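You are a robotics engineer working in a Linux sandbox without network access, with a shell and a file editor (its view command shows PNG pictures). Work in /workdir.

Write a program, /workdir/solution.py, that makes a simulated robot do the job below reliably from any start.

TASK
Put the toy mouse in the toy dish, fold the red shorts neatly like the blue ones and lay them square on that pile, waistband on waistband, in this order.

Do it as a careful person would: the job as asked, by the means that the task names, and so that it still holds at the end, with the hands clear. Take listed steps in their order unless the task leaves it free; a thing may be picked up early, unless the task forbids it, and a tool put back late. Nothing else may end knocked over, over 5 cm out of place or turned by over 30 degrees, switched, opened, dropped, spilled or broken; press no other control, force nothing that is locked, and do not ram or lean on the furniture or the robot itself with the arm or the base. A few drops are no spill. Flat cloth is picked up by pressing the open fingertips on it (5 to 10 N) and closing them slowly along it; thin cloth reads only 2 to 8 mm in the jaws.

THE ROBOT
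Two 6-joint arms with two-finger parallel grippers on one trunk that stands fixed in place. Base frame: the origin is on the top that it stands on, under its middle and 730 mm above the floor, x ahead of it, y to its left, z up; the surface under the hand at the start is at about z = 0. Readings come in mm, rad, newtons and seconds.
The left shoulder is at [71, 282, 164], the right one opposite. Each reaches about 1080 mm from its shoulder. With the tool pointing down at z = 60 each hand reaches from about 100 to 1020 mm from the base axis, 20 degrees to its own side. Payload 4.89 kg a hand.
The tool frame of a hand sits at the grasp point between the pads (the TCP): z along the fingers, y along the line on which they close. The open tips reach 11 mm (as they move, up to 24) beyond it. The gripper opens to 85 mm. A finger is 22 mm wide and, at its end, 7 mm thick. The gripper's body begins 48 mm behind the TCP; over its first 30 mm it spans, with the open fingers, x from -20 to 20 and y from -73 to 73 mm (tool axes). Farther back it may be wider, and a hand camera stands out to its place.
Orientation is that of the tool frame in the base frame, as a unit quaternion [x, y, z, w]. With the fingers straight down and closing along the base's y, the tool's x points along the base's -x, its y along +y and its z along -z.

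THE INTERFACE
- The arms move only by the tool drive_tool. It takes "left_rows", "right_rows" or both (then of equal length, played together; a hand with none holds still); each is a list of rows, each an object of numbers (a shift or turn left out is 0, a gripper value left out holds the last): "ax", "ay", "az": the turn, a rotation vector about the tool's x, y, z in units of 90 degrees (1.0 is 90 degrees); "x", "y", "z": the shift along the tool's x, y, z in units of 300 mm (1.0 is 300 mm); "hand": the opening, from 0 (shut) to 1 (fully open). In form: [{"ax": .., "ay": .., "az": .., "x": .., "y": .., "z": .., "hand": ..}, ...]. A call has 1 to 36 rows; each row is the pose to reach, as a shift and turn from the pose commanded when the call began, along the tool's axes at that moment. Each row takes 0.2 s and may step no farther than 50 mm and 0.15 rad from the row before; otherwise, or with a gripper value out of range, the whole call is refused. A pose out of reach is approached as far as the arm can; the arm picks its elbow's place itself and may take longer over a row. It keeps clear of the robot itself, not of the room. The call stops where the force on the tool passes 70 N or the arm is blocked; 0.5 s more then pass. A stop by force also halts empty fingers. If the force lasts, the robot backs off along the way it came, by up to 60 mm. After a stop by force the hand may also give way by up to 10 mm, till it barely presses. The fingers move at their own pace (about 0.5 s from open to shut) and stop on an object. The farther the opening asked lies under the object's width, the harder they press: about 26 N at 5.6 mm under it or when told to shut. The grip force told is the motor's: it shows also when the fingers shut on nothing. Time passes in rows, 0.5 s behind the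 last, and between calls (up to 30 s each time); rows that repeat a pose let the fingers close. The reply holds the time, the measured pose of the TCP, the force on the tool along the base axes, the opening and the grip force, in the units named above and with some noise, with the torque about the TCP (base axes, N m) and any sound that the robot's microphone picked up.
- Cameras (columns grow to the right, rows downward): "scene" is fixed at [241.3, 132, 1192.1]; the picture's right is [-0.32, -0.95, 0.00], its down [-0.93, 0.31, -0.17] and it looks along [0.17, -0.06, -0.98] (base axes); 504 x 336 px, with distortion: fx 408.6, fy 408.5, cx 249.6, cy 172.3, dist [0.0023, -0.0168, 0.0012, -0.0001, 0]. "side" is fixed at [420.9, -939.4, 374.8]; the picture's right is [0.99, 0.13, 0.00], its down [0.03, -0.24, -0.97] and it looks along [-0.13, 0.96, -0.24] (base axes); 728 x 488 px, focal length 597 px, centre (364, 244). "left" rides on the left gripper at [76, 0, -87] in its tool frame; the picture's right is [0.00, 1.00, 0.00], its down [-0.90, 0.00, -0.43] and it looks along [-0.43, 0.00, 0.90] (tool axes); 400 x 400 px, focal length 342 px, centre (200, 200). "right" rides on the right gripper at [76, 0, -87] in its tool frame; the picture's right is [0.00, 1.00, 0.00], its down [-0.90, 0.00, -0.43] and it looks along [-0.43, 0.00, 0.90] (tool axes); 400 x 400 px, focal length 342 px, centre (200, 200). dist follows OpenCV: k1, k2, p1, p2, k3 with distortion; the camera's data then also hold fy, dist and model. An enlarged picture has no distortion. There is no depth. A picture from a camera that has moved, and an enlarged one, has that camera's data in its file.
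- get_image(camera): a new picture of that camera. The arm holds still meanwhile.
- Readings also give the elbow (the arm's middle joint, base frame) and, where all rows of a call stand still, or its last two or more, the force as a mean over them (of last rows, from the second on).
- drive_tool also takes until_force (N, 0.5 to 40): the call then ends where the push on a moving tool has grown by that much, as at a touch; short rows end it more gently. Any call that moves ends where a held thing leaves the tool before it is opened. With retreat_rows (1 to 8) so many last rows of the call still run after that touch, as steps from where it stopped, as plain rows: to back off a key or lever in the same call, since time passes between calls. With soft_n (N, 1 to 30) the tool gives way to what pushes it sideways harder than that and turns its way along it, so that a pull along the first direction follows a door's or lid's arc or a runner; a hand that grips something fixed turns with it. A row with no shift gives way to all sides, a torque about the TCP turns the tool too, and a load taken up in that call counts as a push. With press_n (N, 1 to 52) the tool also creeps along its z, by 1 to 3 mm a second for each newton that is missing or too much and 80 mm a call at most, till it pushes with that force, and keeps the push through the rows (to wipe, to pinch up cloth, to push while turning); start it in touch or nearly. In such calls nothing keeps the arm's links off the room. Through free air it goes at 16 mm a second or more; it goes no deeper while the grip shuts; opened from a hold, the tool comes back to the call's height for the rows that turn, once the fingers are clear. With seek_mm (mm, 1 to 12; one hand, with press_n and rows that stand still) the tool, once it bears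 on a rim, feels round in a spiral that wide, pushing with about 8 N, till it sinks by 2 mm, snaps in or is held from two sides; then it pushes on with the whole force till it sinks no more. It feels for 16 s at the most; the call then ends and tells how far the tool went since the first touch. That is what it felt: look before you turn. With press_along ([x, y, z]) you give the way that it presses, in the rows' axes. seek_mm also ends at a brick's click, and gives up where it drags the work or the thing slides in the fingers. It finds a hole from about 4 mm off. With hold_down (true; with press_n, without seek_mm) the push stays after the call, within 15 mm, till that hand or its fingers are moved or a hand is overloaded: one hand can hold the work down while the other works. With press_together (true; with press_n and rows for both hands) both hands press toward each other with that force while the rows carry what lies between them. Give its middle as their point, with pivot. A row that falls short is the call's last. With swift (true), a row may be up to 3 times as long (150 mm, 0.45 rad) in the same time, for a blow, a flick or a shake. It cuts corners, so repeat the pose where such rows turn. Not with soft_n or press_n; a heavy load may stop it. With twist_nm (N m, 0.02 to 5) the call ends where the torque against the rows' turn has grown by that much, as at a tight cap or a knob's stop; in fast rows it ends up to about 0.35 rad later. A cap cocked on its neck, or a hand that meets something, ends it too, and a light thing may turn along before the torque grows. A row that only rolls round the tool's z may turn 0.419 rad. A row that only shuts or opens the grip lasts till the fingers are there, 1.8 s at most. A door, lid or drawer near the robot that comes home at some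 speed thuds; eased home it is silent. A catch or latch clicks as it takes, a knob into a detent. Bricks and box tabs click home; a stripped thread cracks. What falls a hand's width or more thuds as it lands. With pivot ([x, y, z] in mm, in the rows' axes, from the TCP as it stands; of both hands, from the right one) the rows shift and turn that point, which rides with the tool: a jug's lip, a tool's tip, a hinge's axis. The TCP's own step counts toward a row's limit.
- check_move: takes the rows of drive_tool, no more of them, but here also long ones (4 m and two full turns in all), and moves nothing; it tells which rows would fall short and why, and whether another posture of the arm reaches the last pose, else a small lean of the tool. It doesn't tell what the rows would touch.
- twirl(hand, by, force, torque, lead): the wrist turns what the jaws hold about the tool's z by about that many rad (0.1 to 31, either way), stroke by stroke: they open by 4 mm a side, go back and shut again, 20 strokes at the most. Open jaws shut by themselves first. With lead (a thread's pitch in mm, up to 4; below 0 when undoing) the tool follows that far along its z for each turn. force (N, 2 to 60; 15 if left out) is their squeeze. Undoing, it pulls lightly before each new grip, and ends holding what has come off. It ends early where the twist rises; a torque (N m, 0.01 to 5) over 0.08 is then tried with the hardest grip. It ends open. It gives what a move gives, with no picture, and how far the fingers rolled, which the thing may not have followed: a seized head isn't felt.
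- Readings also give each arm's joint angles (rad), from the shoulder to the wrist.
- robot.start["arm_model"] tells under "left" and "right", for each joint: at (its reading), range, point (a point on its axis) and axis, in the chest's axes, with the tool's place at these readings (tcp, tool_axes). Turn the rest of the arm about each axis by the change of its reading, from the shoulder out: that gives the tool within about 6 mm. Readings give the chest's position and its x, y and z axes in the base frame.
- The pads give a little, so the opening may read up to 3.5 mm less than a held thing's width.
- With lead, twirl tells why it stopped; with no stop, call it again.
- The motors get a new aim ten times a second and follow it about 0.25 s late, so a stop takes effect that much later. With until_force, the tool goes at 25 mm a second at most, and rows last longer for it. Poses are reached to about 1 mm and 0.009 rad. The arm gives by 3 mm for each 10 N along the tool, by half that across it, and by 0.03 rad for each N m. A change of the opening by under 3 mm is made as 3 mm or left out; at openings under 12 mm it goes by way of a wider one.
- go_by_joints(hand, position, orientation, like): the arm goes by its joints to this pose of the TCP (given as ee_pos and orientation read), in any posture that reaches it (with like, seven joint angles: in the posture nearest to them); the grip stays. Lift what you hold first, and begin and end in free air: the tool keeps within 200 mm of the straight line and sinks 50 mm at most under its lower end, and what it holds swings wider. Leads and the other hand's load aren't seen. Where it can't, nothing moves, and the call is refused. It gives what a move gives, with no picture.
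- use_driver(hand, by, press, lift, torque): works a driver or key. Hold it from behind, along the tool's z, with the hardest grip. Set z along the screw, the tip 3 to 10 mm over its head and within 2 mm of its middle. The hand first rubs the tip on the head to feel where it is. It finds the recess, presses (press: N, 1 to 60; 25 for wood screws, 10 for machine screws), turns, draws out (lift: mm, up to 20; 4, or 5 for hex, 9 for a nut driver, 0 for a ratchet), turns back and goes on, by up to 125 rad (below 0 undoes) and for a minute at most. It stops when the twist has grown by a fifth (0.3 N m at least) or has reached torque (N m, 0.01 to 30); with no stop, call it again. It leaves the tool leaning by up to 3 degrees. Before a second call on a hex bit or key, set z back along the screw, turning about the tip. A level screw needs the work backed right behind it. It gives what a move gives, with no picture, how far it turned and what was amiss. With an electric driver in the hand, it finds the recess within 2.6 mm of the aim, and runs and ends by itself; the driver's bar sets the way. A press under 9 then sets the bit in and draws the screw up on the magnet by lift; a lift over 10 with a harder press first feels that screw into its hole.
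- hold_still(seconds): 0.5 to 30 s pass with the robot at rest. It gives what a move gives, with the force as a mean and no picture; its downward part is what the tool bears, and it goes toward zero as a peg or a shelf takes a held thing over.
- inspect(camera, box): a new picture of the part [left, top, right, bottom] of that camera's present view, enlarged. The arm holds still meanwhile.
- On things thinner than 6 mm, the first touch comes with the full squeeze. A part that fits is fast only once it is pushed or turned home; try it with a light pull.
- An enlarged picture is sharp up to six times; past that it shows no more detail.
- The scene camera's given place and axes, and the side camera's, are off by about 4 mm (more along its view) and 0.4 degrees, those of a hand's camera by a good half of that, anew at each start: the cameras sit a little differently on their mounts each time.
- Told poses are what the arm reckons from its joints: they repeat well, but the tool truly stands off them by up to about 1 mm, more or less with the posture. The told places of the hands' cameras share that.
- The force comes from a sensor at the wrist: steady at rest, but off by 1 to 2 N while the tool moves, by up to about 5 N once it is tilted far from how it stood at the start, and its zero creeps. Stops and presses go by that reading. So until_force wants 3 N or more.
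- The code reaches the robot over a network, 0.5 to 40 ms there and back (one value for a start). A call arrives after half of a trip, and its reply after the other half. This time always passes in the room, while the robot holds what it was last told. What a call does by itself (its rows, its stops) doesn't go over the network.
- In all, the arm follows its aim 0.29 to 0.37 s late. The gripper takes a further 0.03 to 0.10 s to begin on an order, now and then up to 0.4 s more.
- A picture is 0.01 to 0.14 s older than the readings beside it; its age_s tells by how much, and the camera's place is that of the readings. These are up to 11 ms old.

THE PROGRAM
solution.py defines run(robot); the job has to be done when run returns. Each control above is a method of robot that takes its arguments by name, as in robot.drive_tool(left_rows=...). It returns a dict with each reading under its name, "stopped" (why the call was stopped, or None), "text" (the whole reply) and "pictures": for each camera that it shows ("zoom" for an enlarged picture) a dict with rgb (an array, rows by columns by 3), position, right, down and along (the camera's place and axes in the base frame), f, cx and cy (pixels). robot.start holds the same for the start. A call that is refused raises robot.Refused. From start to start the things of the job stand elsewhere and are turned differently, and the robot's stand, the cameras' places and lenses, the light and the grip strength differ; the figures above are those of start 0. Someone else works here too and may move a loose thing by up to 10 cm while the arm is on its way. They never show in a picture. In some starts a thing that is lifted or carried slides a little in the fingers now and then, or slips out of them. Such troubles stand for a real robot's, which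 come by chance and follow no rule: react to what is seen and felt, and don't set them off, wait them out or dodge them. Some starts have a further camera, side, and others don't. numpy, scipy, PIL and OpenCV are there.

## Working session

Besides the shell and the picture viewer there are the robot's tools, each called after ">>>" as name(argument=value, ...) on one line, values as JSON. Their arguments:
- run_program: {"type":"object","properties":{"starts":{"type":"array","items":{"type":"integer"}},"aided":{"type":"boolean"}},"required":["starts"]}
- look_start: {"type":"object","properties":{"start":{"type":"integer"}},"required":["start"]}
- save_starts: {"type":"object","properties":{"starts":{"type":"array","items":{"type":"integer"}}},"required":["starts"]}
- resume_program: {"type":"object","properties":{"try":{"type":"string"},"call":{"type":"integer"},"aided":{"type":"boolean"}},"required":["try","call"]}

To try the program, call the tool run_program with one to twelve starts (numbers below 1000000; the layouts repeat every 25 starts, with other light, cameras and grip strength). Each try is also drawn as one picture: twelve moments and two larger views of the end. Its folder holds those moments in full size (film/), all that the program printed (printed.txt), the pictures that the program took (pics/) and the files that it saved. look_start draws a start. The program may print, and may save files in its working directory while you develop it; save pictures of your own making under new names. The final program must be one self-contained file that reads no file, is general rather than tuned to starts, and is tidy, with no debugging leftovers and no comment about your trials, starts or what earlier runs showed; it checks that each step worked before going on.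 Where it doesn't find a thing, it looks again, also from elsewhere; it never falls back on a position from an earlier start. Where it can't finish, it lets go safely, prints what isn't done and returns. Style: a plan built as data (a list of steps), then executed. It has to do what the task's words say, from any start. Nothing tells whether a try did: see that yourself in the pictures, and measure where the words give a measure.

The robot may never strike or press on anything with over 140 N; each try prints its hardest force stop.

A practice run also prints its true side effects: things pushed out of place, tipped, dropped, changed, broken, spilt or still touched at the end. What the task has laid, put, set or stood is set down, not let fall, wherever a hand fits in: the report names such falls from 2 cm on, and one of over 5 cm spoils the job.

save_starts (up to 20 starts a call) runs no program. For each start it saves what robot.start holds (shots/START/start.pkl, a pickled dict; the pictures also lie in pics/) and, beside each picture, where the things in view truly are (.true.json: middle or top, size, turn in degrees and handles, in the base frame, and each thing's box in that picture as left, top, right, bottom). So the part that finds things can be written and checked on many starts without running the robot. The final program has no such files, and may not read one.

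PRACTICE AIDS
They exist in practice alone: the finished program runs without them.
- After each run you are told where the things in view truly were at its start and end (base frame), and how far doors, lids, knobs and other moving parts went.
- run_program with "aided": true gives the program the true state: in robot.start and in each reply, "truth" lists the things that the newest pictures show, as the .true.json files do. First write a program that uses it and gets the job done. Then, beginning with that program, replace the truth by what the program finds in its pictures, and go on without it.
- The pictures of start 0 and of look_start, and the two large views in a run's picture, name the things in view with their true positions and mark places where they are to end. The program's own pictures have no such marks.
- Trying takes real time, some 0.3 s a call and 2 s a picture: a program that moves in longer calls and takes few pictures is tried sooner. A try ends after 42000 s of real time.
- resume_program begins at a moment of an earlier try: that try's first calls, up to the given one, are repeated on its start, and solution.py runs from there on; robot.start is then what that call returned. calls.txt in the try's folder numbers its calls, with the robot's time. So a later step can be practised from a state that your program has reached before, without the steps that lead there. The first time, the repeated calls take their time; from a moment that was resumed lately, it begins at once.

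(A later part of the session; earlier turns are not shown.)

```bash
cd /workdir && cat src/c_finding.py
```

```text
# ---------------------------------------------------------------------------- finding things
# Outlines are arrays of table points that run anticlockwise.

# The folded shorts, across from the centre fold and along from the cross fold to the waistband.
FOLDED = np.array([(6, 9), (274, 0), (288, 25), (309, 170), (290, 201), (212, 202), (199, 271), (5, 273)], float)
# The shorts leg on leg, across from the centre fold and along from the waistband to the hems.
HALVED = np.array([(0, 0), (190, 0), (238, 110), (278, 266), (310, 450), (35, 460), (10, 269), (0, 250)], float)
# The spread shorts, across from the hems to the waistband's middle, and along the waistband.
SPREAD = np.array([(15, -186), (15, 186), (-115, 236), (-251, 256), (-447, 256), (-447, -256), (-251, -256), (-115, -236)], float)
PILE_HEIGHT = 32.0
DISH_HEIGHT = 30.0
MOUSE_HEIGHT = 26.0
BAND_WIDTH = 35.0


def area(outline):
    return cv2.contourArea(np.float32(outline))


def middle(outline):
    m = cv2.moments(np.float32(outline))
    return np.array([m["m10"], m["m01"]]) / m["m00"]


def hull(points):
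    return cv2.convexHull(np.float32(points))[:, 0].astype(float)


def depth_in(outline, points):
    """How far the points lie inside the outline's hull; outside it is below zero."""
    corners = hull(outline)
    inward = heading(bearing(np.roll(corners, -1, 0) - corners) + 90)
    return (np.asarray(points, float) @ inward.T - dot(corners, inward)).min(-1)


def depth_at(outline, point):
    """How far a point lies inside the outline itself."""
    return cv2.pointPolygonTest(np.float32(outline), tuple(map(float, point)), True)


def evenly(outline, step):
    closed = np.vstack([outline, outline[:1]])
    run = np.r_[0, np.cumsum(length(np.diff(closed, axis=0)))]
    return np.stack([np.interp(np.arange(0, run[-1], step), run, c) for c in closed.T], 1)


def smooth(outline, blur=3.0):
    """The outline without its pixel steps, with a point each millimetre."""
    return evenly(gaussian_filter1d(evenly(outline, 1.0), blur, axis=0, mode="wrap"), 1.0)


def farthest(outline, yaw):
    return outline[np.argmax(outline @ heading(yaw))]


def box_of(outline):
    """The frame in the middle of the outline's smallest box, with 'across' on its long side, and the box's size."""
    centre, size, yaw = cv2.minAreaRect(np.float32(outline))
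    return Frame(centre, yaw if size[0] >= size[1] else yaw + 90), np.array(sorted(size, reverse=True))


class Match(NamedTuple):
    """How a pattern lies best on an outline: its frame, their mean distance, and how far the outline strays out and in."""
    frame: Frame
    gap: float
    outward: float
    inward: float


def match(pattern, outline, yaws, points=None):
    """Lay the pattern on the outline, or on the given points of it, starting from each of the yaws."""
    points = evenly(outline, 6.0) if points is None else points
    dense = evenly(pattern, 1.5)
    tree, matches = cKDTree(dense), []
    for yaw in yaws:
        frame = Frame(Frame(middle(outline), yaw).world(-middle(pattern)), yaw)
        for _ in range(40):
            gaps, nearest = tree.query(frame.local(points))
            weights = 1 / (1 + (gaps / (4 + np.median(gaps))) ** 2)
            a, b = (np.average(p, 0, weights) for p in (dense[nearest], points))
            spread = (weights[:, None] * (dense[nearest] - a)).T @ (points - b)
            yaw = bearing((spread[0, 0] + spread[1, 1], spread[0, 1] - spread[1, 0]))
            frame = Frame(b - Frame((0, 0), yaw).world(a), yaw)
        depths = np.array([depth_at(pattern, point) for point in frame.local(points)])
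        matches.append(Match(frame, np.abs(depths).mean(), -depths.min(), depths.max()))
    return min(matches, key=lambda found: found.gap)


def pile_frame(view, outline):
    """The frame of the pile with this outline, or None if what shows of it has not the shape of folded shorts."""
    covered = cv2.dilate((view.red() | ~view.seen).astype(np.uint8), np.ones((13, 13), np.uint8))
    points = evenly(outline, 5.0)
    bare = view.sample(covered, points[None])[0] == 0
    if bare.mean() < 0.55:
        return None
    found = match(FOLDED, outline, box_of(outline)[0].yaw + np.arange(0, 360, 90), points[bare])
    return found.frame if found.gap < 6.5 else None


def mouse_frame(outline):
    """The frame in the middle of the mouse's body, with 'across' from head to tail."""
    m = cv2.moments(np.float32(outline))
    return Frame(middle(outline), bearing((m["mu20"] - m["mu02"], 2 * m["mu11"])) / 2)


def table_points(view, known):
    """The rim of the bare wood that the view shows in and round a part of it (a mask) that is mostly table."""
    warmth = cv2.medianBlur(view.warmth(), 5)
    woodlike = view.coloured((16, 50), 0.15)
    if (woodlike & known).sum() * view.grain**2 < 10000:
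        return np.empty((0, 2))
    wood = woodlike & (warmth > np.median(warmth[woodlike & known]) - 0.07)
    wood = cv2.morphologyEx(wood.astype(np.uint8), cv2.MORPH_OPEN, np.ones((3, 3), np.uint8), iterations=int(12 / view.grain))
    patches = [patch for patch in view.patches(wood, 8000) if (view.filled(patch) & known).any()]
    return hull(np.vstack(patches)) if patches else np.empty((0, 2))


def angles_of(outline, reach):
    """The inside angle at each point of a smooth outline, between the points so far before and after it."""
    return (bearing(np.roll(outline, reach, 0) - outline) - bearing(np.roll(outline, -reach, 0) - outline)) % 360


def seam_strength(view, corner, edge, side):
    """How plainly the waistband's seam shows beside a corner: as a thin dark line in even cloth, parallel to the edge."""
    shade, strength = np.log(view.value + 0.03), 0.0
    across, along = np.meshgrid(np.arange(6.0, 52.0), np.arange(5.0, 19.0))
    for skew in (-0.2, -0.1, 0.0, 0.1, 0.2):
        rows = view.sample(shade, corner + (across + skew * (along - 11))[..., None] * side + along[..., None] * edge)
        profile = np.median(rows, 0)
        for k in np.flatnonzero(np.abs(across[0] - BAND_WIDTH) < 8.5):
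            depth = np.percentile(np.minimum(rows[:, k - 5], rows[:, k + 5]) - rows[:, k], 30)
            uneven = np.abs(rows[:, :k - 5] - np.median(rows[:, :k - 5])).mean() + abs(profile[k - 7] - profile[k + 7]) / 2
            strength = max(strength, min(depth, 0.28 - depth) / (uneven + 0.03))
    return strength


class Corner(NamedTuple):
    """An end of the waistband, with unit vectors along the band and from it into the cloth."""
    point: np.ndarray
    edge: np.ndarray
    inward: np.ndarray


def waist_corners(view, outline):
    """Up to two waist corners that face each other: right angles of the outline with the band's seam across one side."""
    angles, bends, found = angles_of(outline, 24), angles_of(outline, 10), []
    for k in np.flatnonzero((angles == minimum_filter1d(angles, 48, mode="wrap")) & (angles < 125)):
        for way in (1, -1):
            run = (k + way * np.arange(-40, 41)) % len(outline)
            edge, side = unit(outline[run[70]] - outline[run[46]]), unit(outline[run[10]] - outline[run[34]])
            square = np.exp(-((abs(wrap(bearing(edge) - bearing(side))) - 90) / 40) ** 2)
            strength = square * seam_strength(view, outline[k], edge, side)
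            if strength > 0.6 and bends[run[:40]].max() < 210:
                found.append((strength, Corner(outline[k], edge, unit(side - dot(side, edge) * edge))))
    choices = [(min(strength, 3.0) / 10, [corner]) for strength, corner in found]
    for (first, a), (second, b) in itertools.combinations(found, 2):
        line = b.point - a.point
        facing = (1 + dot(a.edge, unit(line))) * (1 - dot(b.edge, unit(line))) / 4
        if 120 < length(line) < 400:
            choices.append((facing * np.sqrt(first * second), [a, b]))
    return max(choices, key=lambda choice: choice[0])[1] if choices else []


class Marks(NamedTuple):
    """Points of spread shorts; the frame lies at the waistband's middle, with 'across' from the hems to the waist."""
    frame: Frame
    corners: list
    hems: np.ndarray  # the inner hem corners in that frame, the left one first
    gap: float        # the outline's mean distance from that of smoothly spread shorts


def spread_marks(outline):
    """The marks of the shorts with this outline, or None if they do not lie spread."""
    found = match(SPREAD, hull(outline), range(0, 360, 45))
    waist = np.array([farthest(outline, found.frame.yaw + turn) for turn in (38, -38)])
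    if found.gap > 28 or area(outline) < 0.7 * area(SPREAD) or not 300 < length(waist[0] - waist[1]) < 420:
        return None
    frame = Frame(waist.mean(0), bearing(waist[0] - waist[1]) - 90)
    across, along = frame.local(outline).T
    sides = [along[(np.abs(across + 45) < 25) & (side * along > 0)].mean() for side in (1, -1)]
    frame = Frame(frame.world((np.median(across[(np.abs(along) < 25) & (across > -200)]), np.mean(sides))), frame.yaw)
    local = frame.local(outline)
    crotch = np.argmax(np.where((np.abs(local[:, 1]) < 70) & (local[:, 0] < -150), local[:, 0], -np.inf))
    runs = [local[(crotch - side * np.arange(300)) % len(local)] for side in (1, -1)]
    hems = np.array([run[np.argmax(run @ (-1.0, -side))] for run, side in zip(runs, (1, -1))])
    corners = [Corner(point, -side * frame.axes[1], -frame.axes[0]) for point, side in zip(waist, (1, -1))]
    return Marks(frame, corners, hems, found.gap)


def creased_share(view, polygon):
    """The share of a patch of cloth that shows creases or the edges of layers."""
    shade = cv2.GaussianBlur(np.log(view.value + 0.03), (0, 0), 2.0 / view.grain)
    return (np.hypot(*np.gradient(shade, view.grain))[view.filled(polygon)] > 0.02).mean()


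def has_moved(view, outline):
    """Whether bare wood shows well inside the outline that a thing had."""
    size = 2 * int(20 / view.grain) + 1
    inside = cv2.erode(view.filled(outline).astype(np.uint8), np.ones((size, size), np.uint8)) > 0
    return (inside & view.coloured((19, 50), 0.15)).sum() * view.grain**2 > 1500
```

```bash
cd /workdir && cat src/d_handling.py
```

```text
# ---------------------------------------------------------------------------- handling cloth

HOLDING = (1.3, 24.0)  # what shut jaws read with something in them


class Grip(NamedTuple):
    """Where a hand pinches cloth. At an edge it slants and drifts inward, so that a finger gets under it."""
    spot: np.ndarray
    height: float
    yaw: float
    opening: float = 42.0
    slant: float = 0.0
    drift: float = 0.0
    reads: tuple = HOLDING      # what the jaws read on a sound hold
    deeper: tuple = (0.0, 0.0)  # the step into the cloth after a pinch that caught too little

    def closed(self):
        """The hand's pose once its jaws have shut."""
        return pose(self.spot + self.drift * self.opening * heading(self.yaw), self.height, self.yaw)


def edge_grip(point, height, inward, bite, reads=HOLDING):
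    return Grip(point + heading(inward) * (bite - 14) / 2, height, inward, bite + 14, 12.0, 0.4, reads, 8 * heading(inward))


def touching(p, opening):
    """The pose in which the fingertips, so far open, stand round p's place and just touch its height."""
    x, y, z = tool_axes(p)[0].T
    return raised(p, 11 * abs(x[2]) + (opening / 2 + 7) * abs(y[2])) + np.r_[z * tip_shortfall(opening), 0, 0, 0]


def carry_path(grips, ways):
    """The best path down to the grips (keys 0 and 1), up (key 2) and on through the ways; the jaws may face either way."""
    count, paths = 3 + max(len(way) for way in ways.values()), []
    for flips in itertools.product((0.0, 180.0), repeat=len(grips)):
        keys, slants = {hand: np.tile(Arms.rest(hand), (count, 1)) for hand in HANDS}, {}
        for (hand, grip), flip in zip(grips.items(), flips):
            down = pose(grip.spot, grip.height, grip.yaw)
            keys[hand] = np.array([raised(down, 110), down, raised(down, 25)] + list(ways[hand])) + [0, 0, 0, flip, 0, 0]
            slants[1, hand] = -grip.slant if flip else grip.slant
        paths.append(Path(np.stack([keys[hand] for hand in HANDS], 1), slants))
    return min(paths, key=lambda path: path.cost)


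class Pincher:
    """Pinches cloth up, carries it and lets it go."""

    PRESS = 7.0

    def __init__(self, arms):
        self.arms = arms

    def holds(self, hand, reads=HOLDING):
        return reads[0] < self.arms.opening(hand) < reads[1]

    def take(self, grips, path, glance):
        """Go to the grips and pinch them, anew where the jaws read amiss; gives how often each hand had to.

        glance(hand) comes before the first touch."""
        if path.miss > MAX_MISS:
            raise Trouble("the arms cannot make that move with the shorts")
        self.arms.travel(dict(zip(HANDS, path.keys[0])), {hand: grip.opening for hand, grip in grips.items()})
        posed = dict(zip(HANDS, self.counted(path.keys[1:2])[0]))
        self.approach(grips, posed)
        for hand in grips:
            glance(hand)
        self.pinch(grips, posed)
        repeats = {hand: self.pinch_anew(hand, grip, posed[hand]) for hand, grip in grips.items()}
        self.check(grips)
        return repeats

    def pinch_anew(self, hand, grip, posed):
        """Until the hold is sound: deeper where it was too thin, a little to one side where it was too thick."""
        arms = self.arms
        for repeats, side in enumerate((5.0, -5.0)):
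            if self.holds(hand, grip.reads):
                return repeats
            shift = side * heading(grip.yaw)
            if arms.opening(hand) <= grip.reads[0]:
                posed, shift = posed + np.r_[grip.deeper, 0, 0, 0, 0], (0.0, 0.0)
                grip = grip._replace(opening=min(grip.opening + 2 * dot(grip.deeper, heading(grip.yaw)), 80.0))
            arms.move({hand: [raised(arms.aim[hand], -17)]})
            arms.grip({hand: grip.opening})
            arms.move({hand: [raised(arms.aim[hand], 30)]})
            again = {hand: grip}, {hand: posed + np.r_[shift, 0, 0, 0, 0]}
            self.approach(*again)
            self.pinch(*again)
        return 2

    def counted(self, poses):
        """The poses with their yaws shifted by whole turns to begin where the hands are."""
        poses = np.array(poses)
        poses[:, :, 3] += 360 * np.round(([self.arms.aim[hand][3] for hand in HANDS] - poses[0, :, 3]) / 360)
        return poses

    def approach(self, grips, posed):
        near = {hand: raised(touching(posed[hand], grip.opening), 4) for hand, grip in grips.items()}
        self.arms.move({hand: [loosened(raised(near[hand], 36)), near[hand]] for hand in grips},
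                       {hand: grip.opening for hand, grip in grips.items()}, step=36)

    def pinch(self, grips, posed):
        """Press the open fingertips on the cloth, close them along it and lift."""
        arms, wide = self.arms, {hand: grip.opening for hand, grip in grips.items()}

        def drifted(hand, shut):
            return np.r_[heading(grips[hand].yaw) * grips[hand].drift * shut, 0, 0, 0, 0]

        def closed_to(hand, opening):
            return touching(posed[hand], opening) - touching(posed[hand], wide[hand]) + drifted(hand, wide[hand] - opening)

        for _ in range(4):
            arms.play({hand: [arms.aim[hand]] * 2 for hand in grips}, wide, press_n=self.PRESS)
            if all(arms.force(hand)[2] > 4.5 for hand in grips):
                break
        else:
            raise Trouble("the fingertips met nothing to pinch")
        count = int(np.ceil((max(wide.values()) - 17) / 7))
        closing = {hand: np.linspace(wide[hand], 17, count + 1)[1:] for hand in grips}
        arms.play({hand: [arms.aim[hand] + closed_to(hand, opening) for opening in closing[hand]] for hand in grips},
                  closing, press_n=self.PRESS)
        arms.begin_trail()
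        arms.play({hand: [raised(arms.aim[hand] + drifted(hand, shut), z) for shut, z in ((5, 2.5), (10, 5), (15, 9), (20, 25))]
                   for hand in grips}, dict.fromkeys(grips, 0.0))

    def check(self, hands):
        for hand in hands:
            if not self.holds(hand):
                raise Trouble("the %s hand has no hold of the shorts" % hand)

    def carry(self, path, first, last, held, step=42.0):
        """Follow the path from one of its keys to another."""
        self.arms.follow(self.counted(path.poses[path.marks[first]:path.marks[last] + 1]), step=step)
        self.check(held)

    def tauten(self, lay):
        """Draw the hands apart, step by step, until the cloth between them pulls; gives their distance."""
        arms = self.arms
        line = arms.aim["left"][:2] - arms.aim["right"][:2]
        span, apart = length(line), np.r_[unit(line) / 2, 0, 0, 0, 0]

        def pull():
            return dot(arms.force("right") - arms.force("left"), apart[:3])

        def widen(by, **options):
            arms.move({"left": [loosened(arms.aim["left"] + by * apart)], "right": [loosened(arms.aim["right"] - by * apart)]},
                      **options)
            return length(arms.aim["left"][:2] - arms.aim["right"][:2])

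        slack = pull()
        if span < lay.taut - 45:
            span = widen(lay.taut - 35 - span, until_force=7.0)
        while pull() - slack < lay.pull and span < lay.taut + 60:
            span = widen(5.0 if pull() - slack > lay.pull / 2 else 11.0)
            self.check(HANDS)
        return span

    def hang_and_lay(self, frame, lay, surface):
        """With both hands holding: lift the cloth, draw it taut, lay it down and let go."""
        span = length(self.arms.aim["left"][:2] - self.arms.aim["right"][:2]) + 4
        self.arms.move(lifting(self.arms.aim, frame, lay))
        self.check(HANDS)
        if lay.pull:
            span = self.tauten(lay)
        self.arms.move(laying(self.arms.aim, frame, lay, span, surface))
        self.check(HANDS)
        self.release(HANDS)

    def release(self, hands, away=(0.0, 0.0), opening=32.0):
        """Open the jaws and draw them up out of the cloth."""
        arms = self.arms
        arms.grip(dict.fromkeys(hands, opening))
        shift = np.r_[away, 70, 0, 0, 0]
        arms.move({hand: [arms.aim[hand] + 0.2 * shift, loosened(arms.aim[hand] + shift)] for hand in hands}, step=30.0)

    def put_back(self):
        """Take what the hands still hold back the way it came, and let it go."""
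        if self.arms.trail and any(self.holds(hand) and self.arms.squeezes(hand) for hand in HANDS):
            with contextlib.suppress(Trouble):
                self.arms.follow(self.arms.trail[::-1], step=35.0)
        for _ in range(2):
            with contextlib.suppress(Trouble):
                return self.release(HANDS, opening=46.0)


class Lay(NamedTuple):
    """How cloth that hangs between the hands is drawn down onto the table along a frame's 'across'."""
    taut: float    # their distance once the cloth is taut, about
    pull: float    # the force that tells so, or 0 where it was taut as it lay
    share: float   # how much of that distance lies to the left of the frame's origin
    course: list   # across, and height


def lifting(holding, frame, lay):
    """Ways from the hands' poses that lift cloth until it hangs, turned part of the way to the frame."""
    left, right = holding["left"][:2], holding["right"][:2]
    centre, yaw, span = (left + right) / 2, bearing(left - right), length(left - right)
    shift, turn = frame.world((lay.course[0][0], 0.0)) - centre, wrap(frame.yaw + 90 - yaw)
    ways = {hand: [] for hand in HANDS}
    for up, on in ((0.2, 0.0), (0.85, 0.1), (1.0, 0.25)):
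        for hand, side in zip(HANDS, (0.5, -0.5)):
            spot = centre + on * shift + side * max(span - 10, 180) * heading(yaw + on * turn)
            askew = wrap(2 * (yaw + 90 - holding[hand][3])) / 2
            ways[hand].append(pose(spot, up * lay.course[0][1], holding[hand][3] + askew + on * turn))
    return ways


def laying(hanging, frame, lay, span, surface):
    """Ways from the hands' poses with the cloth hanging between them, through the lay's course."""
    line = hanging["left"][:2] - hanging["right"][:2]
    turn, ways = wrap(frame.yaw + 90 - bearing(line)), {}
    for hand, share in zip(HANDS, (lay.share, lay.share - 1)):
        spots = frame.world([(across, share * span) for across, _ in lay.course])
        ways[hand] = [pose(spot, max(z, surface(spot, 30.0) + (z + 3 * lay.course[-1][1]) / 4), hanging[hand][3] + turn)
                      for spot, (_, z) in zip(spots, lay.course)]
    centre, goal = (hanging["left"] + hanging["right"]) / 2, (ways["left"][0] + ways["right"][0]) / 2
    detour = np.clip(length((goal - centre)[:2]) - 400, 0, 300) * np.array([0.6, 0.0, 0.25])  # round the bases, over the dish
    for s in (0.75, 0.5, 0.25, 0.0):
        at = (centre + s * (goal - centre))[:3] + np.sin(np.pi * s) * detour
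        for hand, side in zip(HANDS, (0.5, -0.5)):
            ways[hand].insert(0, pose(at[:2] + side * span * heading(bearing(line) + s * turn), at[2], hanging[hand][3] + s * turn))
    return ways


def hanging_path(grips, frame, lay, surface):
    up = lifting({hand: grip.closed() for hand, grip in grips.items()}, frame, lay)
    down = laying({hand: up[hand][-1] for hand in HANDS}, frame, lay, lay.taut, surface)
    return carry_path(grips, {hand: up[hand] + down[hand] for hand in HANDS})
```

```bash
cd /workdir && sed -n 1,420p src/e_job.py
```

```text
# ---------------------------------------------------------------------------- the job

class Thing(NamedTuple):
    """What to look for: its colour, least area (mm2), height, and the camera's height for a good look."""
    name: str
    colour: Callable
    least: float
    height: float
    look_from: float


PILE = Thing("pile of blue shorts", TopView.blue, 20000, 28.0, 560.0)
DISH = Thing("toy dish", TopView.yellow, 1200, 27.0, 480.0)
MOUSE = Thing("toy mouse", TopView.purple, 350, 30.0, 480.0)
SHORTS = Thing("red shorts", TopView.red, 12000, 6.0, 700.0)
SEARCH_SPOTS = np.array([(450, 0), (450, 400), (750, 300), (450, -400), (750, -200), (700, 650), (300, 800)], float)

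SPREADING = Lay(335.0, 3.5, 0.5, [(-500, 540), (-495, 470), (-415, 415), (-80, 80), (-30, 35), (0, 16)])
DRAPING = Lay(425.0, 0.0, 0.0, [(310, 356), (280, 281), (60, 78), (0, 15)])
UNCOVERING = [(15, 25, 100), (20, 130, 90), (15, 195, 25)]  # along the waistband, away from it, and height
TURNING = [(-205, 86, 14), (-75, 176, 28), (25, 136, 25), (100, 76, 16)]  # along the pile, height, and slack
TURNING_ALONE = [(-190, 90), (-75, 190), (30, 170), (130, 110), (200, 70), (236, 48)]  # along the pile, and height
SETBACKS = (0.0, 80.0, 130.0, 170.0, 210.0)  # how far short of the pile the shorts may be laid where the arms need that
LEG_GAP = 26.0
NECK_OPENING = 54.0
HEM_SPOT = (64.0, 180.0)   # where the hand that holds the inner hems ends up, on the pile
NECK_SPOT = (30.0, 246.0)  # and the one that holds the waistband's middle
LEGS_SPOT = (157.0, 98.0)  # where the middle of the legs belongs
FOLD_SPOTS = [(240, 30), (145, 25), (50, 25)]  # where the cross fold is pressed flat
PILE_BOX = np.array([(0, 0), (317, 278)], float)
PANEL = np.array([(30, 30), (240, 30), (160, 195), (30, 195)], float)  # the plain cloth on top of folded shorts


class Job:
    """What is known of the table, and the steps of the job."""

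    def __init__(self, robot):
        self.arms = Arms(robot)
        self.eyes = Eyes(self.arms)
        self.pincher = Pincher(self.arms)
        self.last_seen = {}
        self.table = np.array([BASE["left"], BASE["right"], (0.0, 0.0)])
        self.clutter = np.empty((0, 2))
        self.perch = 0.0  # how high the mouse lies on the shorts, should it have fallen onto them
        self.pile = self.dish = self.mouse = None
        self.view = self.outline = self.marks = None
        self.corners = []

    # ------------------------------------------------------------------------ looking round

    def overview(self):
        return TopView([self.eyes.picture("scene")], Frame((450, 100), 0), 900, 10.0, 3.0)

    def wider_table(self, view, spot):
        """The table with the wood that the view shows; its colour is taken round the spot, on the known part if possible."""
        near = length(view.ground - spot) < 260
        known = near & view.filled(self.table)
        return hull(np.vstack([self.table, table_points(view, known if known.sum() > 0.25 * near.sum() else near)]))

    def hints(self, thing, view):
        """Where the view shows something of the thing's colour, the likeliest place first."""
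        spots = [middle(hull(patch)) for patch in view.patches(thing.colour(view), thing.least / 4)]
        return sorted(spots, key=lambda spot: depth_in(self.table, spot) < 0)[:2]

    def places_to_look(self, thing):
        if thing in self.last_seen:
            yield self.last_seen[thing]
        self.arms.travel({hand: Arms.rest(hand) for hand in HANDS})
        yield from self.hints(thing, self.overview())
        yield from SEARCH_SPOTS

    def seek(self, thing, judge):
        """Look down on the thing until it shows whole; gives what the judge makes of the view and its outline."""
        for spot in self.places_to_look(thing):
            for _ in range(3):
                try:
                    picture = self.eyes.look(spot, thing.look_from)
                except Trouble:
                    break
                view = TopView([picture], Frame(spot, 0), 0.75 * thing.look_from, thing.height)
                table = self.wider_table(view, spot)
                patches = [patch for patch in view.patches(thing.colour(view), thing.least)
                           if depth_in(table, middle(hull(patch))) > -20]
                if not patches:
                    break
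                centre = middle(hull(patches[0]))
                off_centre, spot = length(centre - spot), centre
                if off_centre < 0.2 * thing.look_from:
                    found = judge(picture, view, patches[0])
                    if found is not None:
                        self.last_seen[thing], self.table = centre, table
                        return found
        raise Trouble("the %s was not found" % thing.name)

    def survey(self):
        view = self.overview()
        for heap in view.patches(view.red(), SHORTS.least / 4)[:1]:
            self.table = hull(np.vstack([self.table, heap, table_points(view, length(view.ground - middle(heap)) < 260)]))
        for thing in (PILE, DISH, MOUSE, SHORTS):
            for spot in self.hints(thing, view)[:1]:
                self.last_seen[thing] = spot
        self.find_dish()
        self.find_pile()

    def find_pile(self):
        self.pile = self.seek(PILE, lambda picture, view, outline: pile_frame(view, outline))

    def check_pile(self):
        centre = self.pile.world(middle(FOLDED))
        view = TopView([self.eyes.look(centre, PILE.look_from)], Frame(centre, 0), 250, PILE.height, 2.0)
        if has_moved(view, self.pile.world(FOLDED)):
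            self.find_pile()

    def find_dish(self):
        self.dish = self.seek(DISH, lambda picture, view, outline: self.dish_in(view, outline))

    @staticmethod
    def dish_in(view, outline):
        """The dish's rim, from all the yellow that lies round a patch of it."""
        parts = [p for p in view.patches(view.yellow(), 150) if length(p - middle(hull(outline))).max() < 150]
        rim = hull(np.vstack(parts + [outline]))
        return rim if np.abs(box_of(rim)[1] - (150, 110)).max() < 25 else None

    def surface(self, spot, margin=0.0):
        """The height of what lies under a spot: the pile, the dish's floor or the table."""
        if depth_at(self.pile.world(FOLDED), spot) > -margin:
            return PILE_HEIGHT
        return 4.0 if depth_in(self.dish, spot) > 0 else 0.0

    # ------------------------------------------------------------------------ the mouse

    def mouse_in(self, picture, spot):
        """The mouse's frame, if the picture shows it near the spot."""
        for _ in range(2):
            view = TopView([picture], Frame(spot, 0), 130, self.surface(spot) + self.perch + 0.55 * MOUSE_HEIGHT, 1.0)
            body = cv2.morphologyEx(view.purple().astype(np.uint8), cv2.MORPH_OPEN, np.ones((5, 5), np.uint8))
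            patches = view.patches(body, MOUSE.least, bridge=8.0)
            if not patches:
                return None
            mouse = mouse_frame(hull(patches[0]))
            spot = mouse.origin
        return mouse

    def find_mouse(self):
        def judge(picture, view, outline):
            spot = middle(outline)
            ring = spot + 45 * heading(np.arange(0.0, 360.0, 10.0))
            self.perch = 0.0
            if view.sample(np.float32(view.red()), ring[None]).mean() > 0.6:
                spot = self.measure_perch(picture, spot)
            return self.mouse_in(picture, spot)

        self.mouse = self.seek(MOUSE, judge)

    def measure_perch(self, picture, spot):
        """Find from a second viewpoint how high the mouse lies on the shorts; gives its place."""
        rays = []
        for seen in (picture, self.eyes.look(spot + 150 * unit(picture["position"][:2] - middle(self.dish)), MOUSE.look_from)):
            mouse = self.mouse_in(seen, spot)
            if mouse is None:
                return spot
            point = np.r_[mouse.origin, self.surface(mouse.origin) + 0.55 * MOUSE_HEIGHT]
            rays.append((mouse.origin, (seen["position"] - point)[:2] / (seen["position"] - point)[2]))
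        (first, first_slope), (second, second_slope) = rays
        self.perch = np.clip(dot(second - first, first_slope - second_slope) / length(first_slope - second_slope) ** 2, 0, 130)
        return first + self.perch * first_slope

    def mouse_plan(self):
        """The hand, and its poses at the mouse and in the dish; it leans the same way in both, as little as it can."""
        choices, dish = [], box_of(self.dish)[0]
        for hand in HANDS:
            picks, places, costs = [], [], []
            for flip, pitch, slant, turn in itertools.product((0, 180), (0, -12, 12, -24, 24, -36, 36, -48, 48), (0, -12, 12),
                                                              range(0, 360, 15)):
                for poses, spot, yaw in ((picks, self.mouse.origin, self.mouse.yaw + 90 + flip),
                                         (places, dish.origin, dish.yaw + 90 + turn)):
                    poses.append(pose(spot, self.surface(spot) + 1, yaw, Frame((0, 0), yaw).world((slant, pitch))))
                costs.append(abs(pitch) + 3 * abs(slant) + 3 * abs(np.sin(np.radians(turn))))
            costs, resting = np.array(costs), np.tile(Arms.rest(OTHER[hand]), (len(costs), 1))
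            for poses in (np.array(picks), np.array(places)):
                for lift in (0, 110):
                    pair = [raised(poses, lift), resting][::1 if hand == "left" else -1]
                    costs += 20 * misses(np.stack(pair, 1)).max(1)
                roll = np.abs(posture(hand, poses)[3])
                costs += 0.02 * roll + 20 * np.maximum(roll - 150, 0)
            best = np.argmin(costs)
            choices.append((costs[best], hand, raised(picks[best], self.perch), places[best]))
        cost, hand, pick, place = min(choices, key=lambda choice: choice[0])
        if cost > 20 * MAX_MISS:
            raise Trouble("no hand reaches both the mouse and the dish")
        return hand, pick, place

    def hover(self, hand, goal, **options):
        """Bring one hand above a pose, and give that pose with its yaw as the hand now counts it."""
        self.arms.travel({hand: raised(goal, 110), OTHER[hand]: Arms.rest(OTHER[hand])}, **options)
        return raised(self.arms.aim[hand], -110)

    def move_mouse(self):
        arms = self.arms
        for _ in range(3):
            hand, pick, place = self.mouse_plan()
            pick = self.hover(hand, touching(pick, 21.0), openings={hand: 58.0})
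            arms.move({hand: [raised(pick, 48)]})
            before, self.mouse = self.mouse, self.mouse_in(self.eyes.picture(hand), self.mouse.origin)
            if self.mouse is None:
                raise Trouble("the mouse is no longer where it lay")
            if length(self.mouse.origin - before.origin) < 7 and abs(wrap(2 * (self.mouse.yaw - before.yaw))) < 40:
                break
        arms.move({hand: [raised(pick, 25)]})
        arms.move({hand: [pick]}, step=5.0, until_force=8.0)
        arms.grip({hand: 15.0})
        arms.begin_trail()
        arms.move({hand: [raised(arms.aim[hand], 70)]}, step=24.0)
        if arms.opening(hand) < 17:
            raise Trouble("the jaws missed the mouse")
        ends = np.array([pick[:2], place[:2]]) - BASE[hand]
        straight = length(ends.mean(0)) - length(ends).mean()
        place = self.hover(hand, touching(place, 21.0), step=42.0, bends=(straight, straight / 2, 0.0, 120.0))
        place = self.over_dish(hand, place)
        arms.move({hand: [raised(place, 35)]})
        arms.move({hand: [raised(place, -3)]}, step=5.0, until_force=4.0)
        arms.grip({hand: 46.0})
        arms.move({hand: [raised(arms.aim[hand], 90)]}, step=30.0)
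        self.last_seen[MOUSE] = place[:2]

    def over_dish(self, hand, place):
        """Make sure with the mouse in hand that the dish is still below, and follow it if it is not."""
        view = TopView([self.eyes.picture(hand)], Frame(place[:2], 0), 260, DISH.height)
        depths = depth_in(self.dish, view.ground[view.yellow()])
        if (depths < -14).sum() * view.grain**2 < 600 and len(depths) * view.grain**2 > 1500:
            return place
        view = TopView([self.eyes.look(place[:2], 560.0, (hand,), 15.0)], Frame(place[:2], 0), 300, DISH.height)
        rims = [self.dish_in(view, patch) for patch in view.patches(view.yellow(), DISH.least)[:1]]
        if rims and rims[0] is not None:
            place[:2] += middle(rims[0]) - middle(self.dish)
            self.dish, self.last_seen[DISH] = rims[0], middle(rims[0])
        return self.hover(hand, place, step=42.0)

    def look_at_mouse(self):
        self.find_mouse()
        if length(self.mouse.origin - middle(self.dish)) < 200:
            self.find_dish()

    def mouse_is_in_dish(self):
        return depth_in(self.dish, self.mouse.origin) > 18

    # ------------------------------------------------------------------------ spreading

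    def relief(self, places):
        """How high cloth lies at these places."""
        return SHORTS.height + PILE_HEIGHT * np.clip(1 + depth_in(self.pile.world(FOLDED), places) / 40, 0, 1)

    def look_at_shorts(self):
        """Get a view of the whole of the red shorts, their outline, and such marks of theirs as show."""
        def judge(picture, view, outline):
            centre, pictures = middle(hull(outline)), [picture]
            half = length(outline - centre).max() + 25
            if half < 240:
                pictures.insert(0, self.eyes.enlarged(picture, centre, half))
            for looks_left in (3, 2, 1, 0):
                view = TopView(pictures, Frame(centre, 0), half + 80, self.relief, 1.0)
                outline = view.patches(view.red(), 0)[0]
                cut = view.cut_off(outline)
                if not len(cut) or not looks_left:
                    return view, smooth(outline, 2.0)
                pictures.append(self.eyes.look(cut[len(cut) * looks_left // 4], SHORTS.look_from - 60))

        self.view, self.outline = self.seek(SHORTS, judge)
        self.marks = spread_marks(self.outline)
        self.corners = self.marks.corners if self.marks else waist_corners(self.view, self.outline)

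    def glance(self, hand):
        """Make sure, just above the shorts, that they still lie where they were seen."""
        view = TopView([self.eyes.picture(hand)], Frame(self.arms.aim[hand][:2], 0), 130, self.relief, 2.0)
        if has_moved(view, self.outline):
            raise Trouble("the shorts are no longer where they lay")

    def clear_places(self):
        """Frames in which the shorts have room to lie spread beside the pile, with what speaks against each."""
        places, posts = [], np.array([BASE["left"], BASE["right"], (0.0, 0.0)])
        grid = np.array(list(itertools.product(range(120, 600, 20), range(-1100, 100, 20))))
        necks = self.pile.world(grid)
        for turn in range(-40, 41, 10):
            axes = Frame((0, 0), self.pile.yaw + turn)

            def overlap(points, margin):
                return np.maximum(depth_in(SPREAD, axes.local(points - necks[:, None])).max(1) + margin, 0)

            cost = (4 * np.maximum(18 - depth_in(self.table, necks[:, None] + axes.world(SPREAD)).min(1), 0)
                    + 3 * overlap(np.vstack([self.dish, self.clutter]), 35) + 2 * overlap(posts, 140)
                    + 0.4 * overlap(evenly(self.pile.world(FOLDED), 30), 15) + 0.4 * abs(turn)
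                    + 0.2 * np.maximum(-500 - grid[:, 1], 0))
            for hand, spots in (("left", necks + axes.world((-430, 0))), ("right", necks)):
                cost += np.maximum(np.abs(length(spots - BASE[hand]) - 560) - 270, 0)
            places += [(cost[k], Frame(necks[k], axes.yaw)) for k in np.argsort(cost)[:40:8]]
        return sorted(places, key=lambda place: place[0])

    def look_for_room(self):
        """Look over the table beyond the dish, and note what else stands there."""
        spot = middle(self.dish) + 320 * unit(middle(self.dish) - self.pile.world(middle(FOLDED)))
        view = TopView([self.eyes.look(spot, SHORTS.look_from)], Frame(spot, 0), 420, 0.0, 3.0)
        self.table = self.wider_table(view, spot)
        for patch in view.patches(view.foreign(), 1500):
            points = evenly(patch, 25.0)
            self.clutter = np.vstack([self.clutter, points[depth_in(self.table, points) > 0]])

    def spreading_plan(self):
        """Grips, path and place for spreading the shorts such that they can be taken up again, and the worst miss in that.

        The waist corners are pinched across the band, or on the slant where the arms need it."""
        plans = []
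        for (cost, frame), (skew, penalty) in itertools.product(self.clear_places()[:14], ((0.0, 0), (1.7, 40))):
            if plans and cost + penalty + 10 > min(plan[0] for plan in plans):
                continue
            corners = sorted(self.corners, key=lambda corner: -frame.local(corner.point)[1])
            grips = {hand: self.top_grip(c.point + 13 * c.edge + 17 * c.inward, bearing(c.inward + skew * c.edge))
                     for hand, c in zip(HANDS, corners)}
            path = hanging_path(grips, frame, SPREADING, self.surface)
            missed = np.array([path.miss, self.draping_plan(frame.world((-440, 0)), frame.world((10, 0)))[1].miss])
            plans.append((cost + penalty + 10 * np.maximum(missed - 6, 0).sum(), grips, path, frame, missed.max()))
        return min(plans, key=lambda plan: plan[0])[1:]

    def top_grip(self, spot, yaw, **more):
        return Grip(spot, self.surface(spot, 25), yaw, **more)

    def draw(self, grip, way, away=(0.0, 0.0)):
        """Pinch cloth with the hand that is better placed, take it through the way and let it go."""
        paths = {hand: carry_path({hand: grip}, {hand: way}) for hand in HANDS}
        hand = min(HANDS, key=lambda hand: paths[hand].cost)
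        self.pincher.take({hand: grip}, paths[hand], self.glance)
        self.pincher.carry(paths[hand], 2, 2 + len(way), [hand])
        self.pincher.release([hand], away)

    def uncover(self, corner):
        """Lift what lies on the far end of the waistband, and lay it away from it."""
        tip = farthest(self.outline, bearing(corner.edge + 0.3 * corner.inward))
        into = bearing(middle(self.outline) - tip)
        spot = tip + 28 * heading(into)
        self.draw(self.top_grip(spot, into + 90),
                  [pose(spot + along * corner.edge + away * corner.inward, z, into + 90) for along, away, z in UNCOVERING])

    def open_up(self):
        if not self.corners:
            raise Trouble("no waist corner shows")
        self.uncover(self.corners[0])

    def lie_doubled(self):
        """Whether the shorts lie on the pile in roughly the shape of halved or folded ones."""
        return (depth_at(self.outline, self.pile.world((150, 100))) > 0
                and min(match(shape, self.outline, [self.pile.yaw]).gap for shape in (HALVED, FOLDED)) < 25)

    def waist_shows(self):
        return len(self.corners) == 2 and not self.lie_doubled()

    def spread(self):
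        grips, path, frame, miss = self.spreading_plan()
        if miss > MAX_MISS - 3:
            self.look_for_room()
            grips, path, frame, miss = self.spreading_plan()
        self.pincher.take(grips, path, self.glance)
        self.last_seen[SHORTS] = frame.world((-220, 0))
        self.pincher.hang_and_lay(frame, SPREADING, self.surface)

    def lie_spread(self):
        if not self.marks or self.marks.gap > 14:
            return False
        hems = self.marks.hems
        return (np.abs(hems[:, 0] + 450).max() < 50 and hems[0, 1] - hems[1, 1] < 150
                and self.draping_plan(self.marks.frame.world((-450, 0)), self.marks.frame.origin)[1].miss <= MAX_MISS)

    # ------------------------------------------------------------------------ leg on leg

    def close_legs(self):
        """Draw one leg's inner hem up to the other's, so that one hand can gather both."""
        frame, hems = self.marks.frame, self.marks.hems
        moved = int(hems[1, 0] > hems[0, 0])
        outward = frame.yaw + (90 if moved == 0 else -90)
        point = frame.world(hems[moved] + (22, 0))
        grip = edge_grip(point, self.surface(point, 10), outward, 28.0)
        goal = grip.spot + (hems[1 - moved] - hems[moved]) @ frame.axes + LEG_GAP * heading(outward)
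        self.draw(grip, [pose(goal, self.surface(goal, 20) + z, outward) for z in (25, 8)])

    def legs_lie_close(self):
        return self.lie_spread() and self.marks.hems[0, 1] - self.marks.hems[1, 1] < 42

    def hem_frame(self, setback, repeats=0):
        """The frame for draping; each repeated pinch gathers more waistband, which then falls out past the hand."""
        return Frame(self.pile.world(np.subtract(HEM_SPOT, (0, setback))), self.pile.yaw + (-4.0, -2.0, -0.5)[repeats])

    def draping_plan(self, hems, neck, gap=20.0):
        """Grips on the centre line, their path and the setback: the left hand gathers both inner hems, the right the waistband."""
        up = unit(neck - hems)
        grips = {"left": self.top_grip(hems + 25 * up, bearing(up) + 90, opening=min(gap + 50, 85.0), reads=(2.6, 24.0)),
                 "right": self.top_grip(neck - 12 * up, bearing(up) + 90, opening=NECK_OPENING, reads=(4.8, 7.3),
                                        deeper=-10 * up)}
        for setback in SETBACKS:
            frame = self.hem_frame(setback)
            if length(frame.world((DRAPING.course[0][0], -DRAPING.taut)) - BASE["right"]) < FULL_REACH:
                break
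        return grips, hanging_path(grips, frame, DRAPING, self.surface), setback

    def drape(self):
        self.check_pile()
        frame, hems = self.marks.frame, self.marks.hems
        grips, path, setback = self.draping_plan(frame.world((hems[:, 0].max(), hems[:, 1].mean())), frame.origin,
                                                 hems[0, 1] - hems[1, 1])
        repeats = self.pincher.take(grips, path, self.glance)
        self.last_seen[SHORTS] = self.pile.world((150, -50))
        self.pincher.hang_and_lay(self.hem_frame(setback, repeats["right"]), DRAPING, self.surface)

    def shortfall(self):
        """The way from the legs to their place in the pile's axes, or None unless the shorts lie smoothly leg on leg."""
        found = match(HALVED, self.pile.local(self.outline), [0.0])
        return LEGS_SPOT - found.frame.world((150, 350)) if found.outward < 26 and found.inward < 34 else None

    def lie_in_line(self):
        way = self.shortfall()
        return way is not None and way[1] > -25 and abs(way[0]) < 25 + 0.2 * max(way[1], 0)
```

```bash
cd /workdir && sed -n '421,$p' src/e_job.py
```

```text
    def draw_legs_up(self):
        """Take both hems by their middle and draw the shorts along until the legs lie in their place."""
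        way = self.shortfall()
        local = self.pile.local(self.outline)
        point = self.pile.world(farthest(local[np.abs(local[:, 0] + way[0] - LEGS_SPOT[0]) < 8], 90.0))
        grip = edge_grip(point, self.surface(point, 10), self.pile.yaw - 90, 44.0)
        start, shift = grip.closed()[:2], way @ self.pile.axes
        self.draw(grip, [pose(start + s * shift, PILE_HEIGHT + z, grip.yaw) for s, z in ((0.2, 25), (1.0, 12))], 20 * self.pile.axes[1])

    def legs_lie_on_pile(self):
        return self.lie_in_line() and self.shortfall()[1] < 25

    # ------------------------------------------------------------------------ the waist over the legs

    def band_frame(self):
        """The frame of the doubled waistband's edge, from the centre fold to the side seams."""
        corners = [farthest(self.outline, self.pile.yaw + turn) for turn in (-135, -55)]
        return Frame(corners[0], bearing(corners[1] - corners[0]))

    def waist_grips(self):
        """Grips on the ends of the doubled waistband: the left hand at the centre fold, the right at the side seams."""
        band, grips = self.band_frame(), {}
        for hand, side, level, bite, reads in (("left", 1, 20.0, 30.0, HOLDING), ("right", -1, 33.0, 50.0, (4.2, 24.0))):
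            point = farthest(self.outline[np.abs(band.local(self.outline)[:, 1] - level) < 6], band.yaw + 90 + 90 * side)
            grips[hand] = edge_grip(point, self.surface(point, 10), band.yaw + 90 - 80 * side, bite, reads)
        return grips

    def turning(self, holding):
        """Ways from the hands' poses that take the waistband over the legs; the hands turn outward as it does."""
        span, ways = length(holding["left"][:2] - holding["right"][:2]), {}
        for hand, side, across in (("left", 1, NECK_SPOT[0]), ("right", -1, NECK_SPOT[0] + span)):
            across = self.pile.local(holding[hand][:2])[0], across
            ways[hand] = [pose(self.pile.world((np.interp(w, (-250, 100), across) + side * slack / 2, w)), z,
                               holding[hand][3] + side * np.interp(w, (-250, 100), (0, 140))) for w, z, slack in TURNING]
        return ways

    def turn_waist(self):
        grips = self.waist_grips()
        path = carry_path(grips, self.turning({hand: grip.closed() for hand, grip in grips.items()}))
        if path.miss <= MAX_MISS:
            self.turn_by_the_ends(grips, path)
        else:
            self.turn_by_the_middle()
        self.last_seen[SHORTS] = self.pile.world(middle(FOLDED))
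        self.press_fold()

    def turn_by_the_ends(self, grips, path):
        pile = self.pile
        self.pincher.take(grips, path, self.glance)
        path = path_from(self.arms.aim, self.turning(self.arms.aim))
        for first, last in ((0, 2), (2, 4)):
            self.pincher.carry(path, first, last, HANDS, step=35.0)
        self.pincher.release(["right"], pile.axes.T @ (25.0, -30.0))
        yaw = self.arms.aim["left"][3]
        self.arms.move({"left": [pose(pile.world(np.add(NECK_SPOT, (0, -45))), 68, yaw), pose(pile.world(NECK_SPOT), 48, yaw)],
                        "right": [loosened(raised(self.arms.aim["right"], 60))] * 2}, step=30.0)
        self.pincher.release(["left"])

    def turn_by_the_middle(self):
        """With one hand, where the other does not reach."""
        pile, band = self.pile, self.band_frame()
        point = farthest(self.outline[np.abs(band.local(self.outline)[:, 0] - 85) < 10], band.yaw - 90)
        grip = edge_grip(point, self.surface(point, 10), band.yaw + 90, 48.0)
        begin, end = (pile.local(grip.closed()[:2])[0], grip.yaw), (100.0, grip.yaw + wrap(pile.yaw - band.yaw))
        way = []
        for along, z in TURNING_ALONE:
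            across, yaw = (np.interp(along, (-250, 100), pair) for pair in zip(begin, end))
            way.append(pose(pile.world((across, along)), z, yaw))
        self.draw(grip, way, 20 * pile.axes[1])

    def press_fold(self):
        """Press the cross fold flat, lightly and with open fingertips."""
        arms = self.arms
        spots = [pose(self.pile.world(spot), PILE_HEIGHT + 55, self.pile.yaw) for spot in FOLD_SPOTS]
        ways = {hand: carry_path({hand: Grip(spots[0][:2], PILE_HEIGHT, self.pile.yaw)}, {hand: spots}) for hand in HANDS}
        hand = min(HANDS, key=lambda hand: ways[hand].cost)
        arms.travel(dict(zip(HANDS, ways[hand].keys[3])), {hand: 60.0})
        for above in self.pincher.counted(ways[hand].keys[3:])[:, HANDS.index(hand)]:
            arms.move({hand: [raised(arms.aim[hand], above[2] - arms.aim[hand][2]), above, raised(above, -25)]})
            arms.move({hand: [raised(above, -62)]}, step=8.0, until_force=8.0)
        arms.move({hand: [raised(arms.aim[hand], 70)]})

    def lie_folded(self):
        local = self.pile.local(self.outline)
        beyond = (np.array([local.min(0), local.max(0)]) - PILE_BOX) * [[-1], [1]]
        return (beyond.max() < 22 and beyond.min() > -28 and match(FOLDED, local, [0.0]).inward < 24
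                and creased_share(self.view, self.pile.world(PANEL)) < 0.07)


# ---------------------------------------------------------------------------- the plan

class Step(NamedTuple):
    words: str
    act: Callable
    worked: Callable  # whether the latest look shows its result
    tries: int


class Task(NamedTuple):
    words: str
    look: Callable
    steps: list


PLAN = [
    Task("put the toy mouse in the toy dish", Job.look_at_mouse, [
        Step("carry the mouse to the dish", Job.move_mouse, Job.mouse_is_in_dish, 6)]),
    Task("fold the red shorts onto the pile", Job.look_at_shorts, [
        Step("bring both waist corners into view", Job.open_up, Job.waist_shows, 2),
        Step("spread the shorts by their waistband", Job.spread, Job.lie_spread, 2),
        Step("draw the legs together", Job.close_legs, Job.legs_lie_close, 3),
        Step("lay the shorts leg on leg in line with the pile", Job.drape, Job.lie_in_line, 2),
        Step("draw the legs up onto the pile", Job.draw_legs_up, Job.legs_lie_on_pile, 2),
        Step("turn the waist over onto the legs", Job.turn_waist, Job.lie_folded, 2)]),
]


def next_step(job, task):
    """Look, and give the step after the last one whose result shows; None if that is the task's last."""
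    task.look(job)
    following = None
    for step in reversed(task.steps):
        if step.worked(job):
            break
        following = step
    return following


def carry_out(job, task):
    tried = []
    while step := next_step(job, task):
        if tried.count(step) == step.tries:
            raise Trouble("it did not work to " + step.words)
        tried.append(step)
        try:
            step.act(job)
        except Trouble as trouble:
            print("Could not %s: %s." % (step.words, trouble))
            job.pincher.put_back()


def run(robot):
    job, left = Job(robot), list(PLAN)
    try:
        job.survey()
        while left:
            carry_out(job, left[0])
            left.pop(0)
    except Trouble as trouble:
        print("Stopped: %s." % trouble)
    for task in left:
        print("Not done: %s." % task.words)
    try:
        job.arms.travel({hand: Arms.rest(hand) for hand in HANDS})
    except Trouble as trouble:
        print("The hands are not back at rest: %s." % trouble)
```

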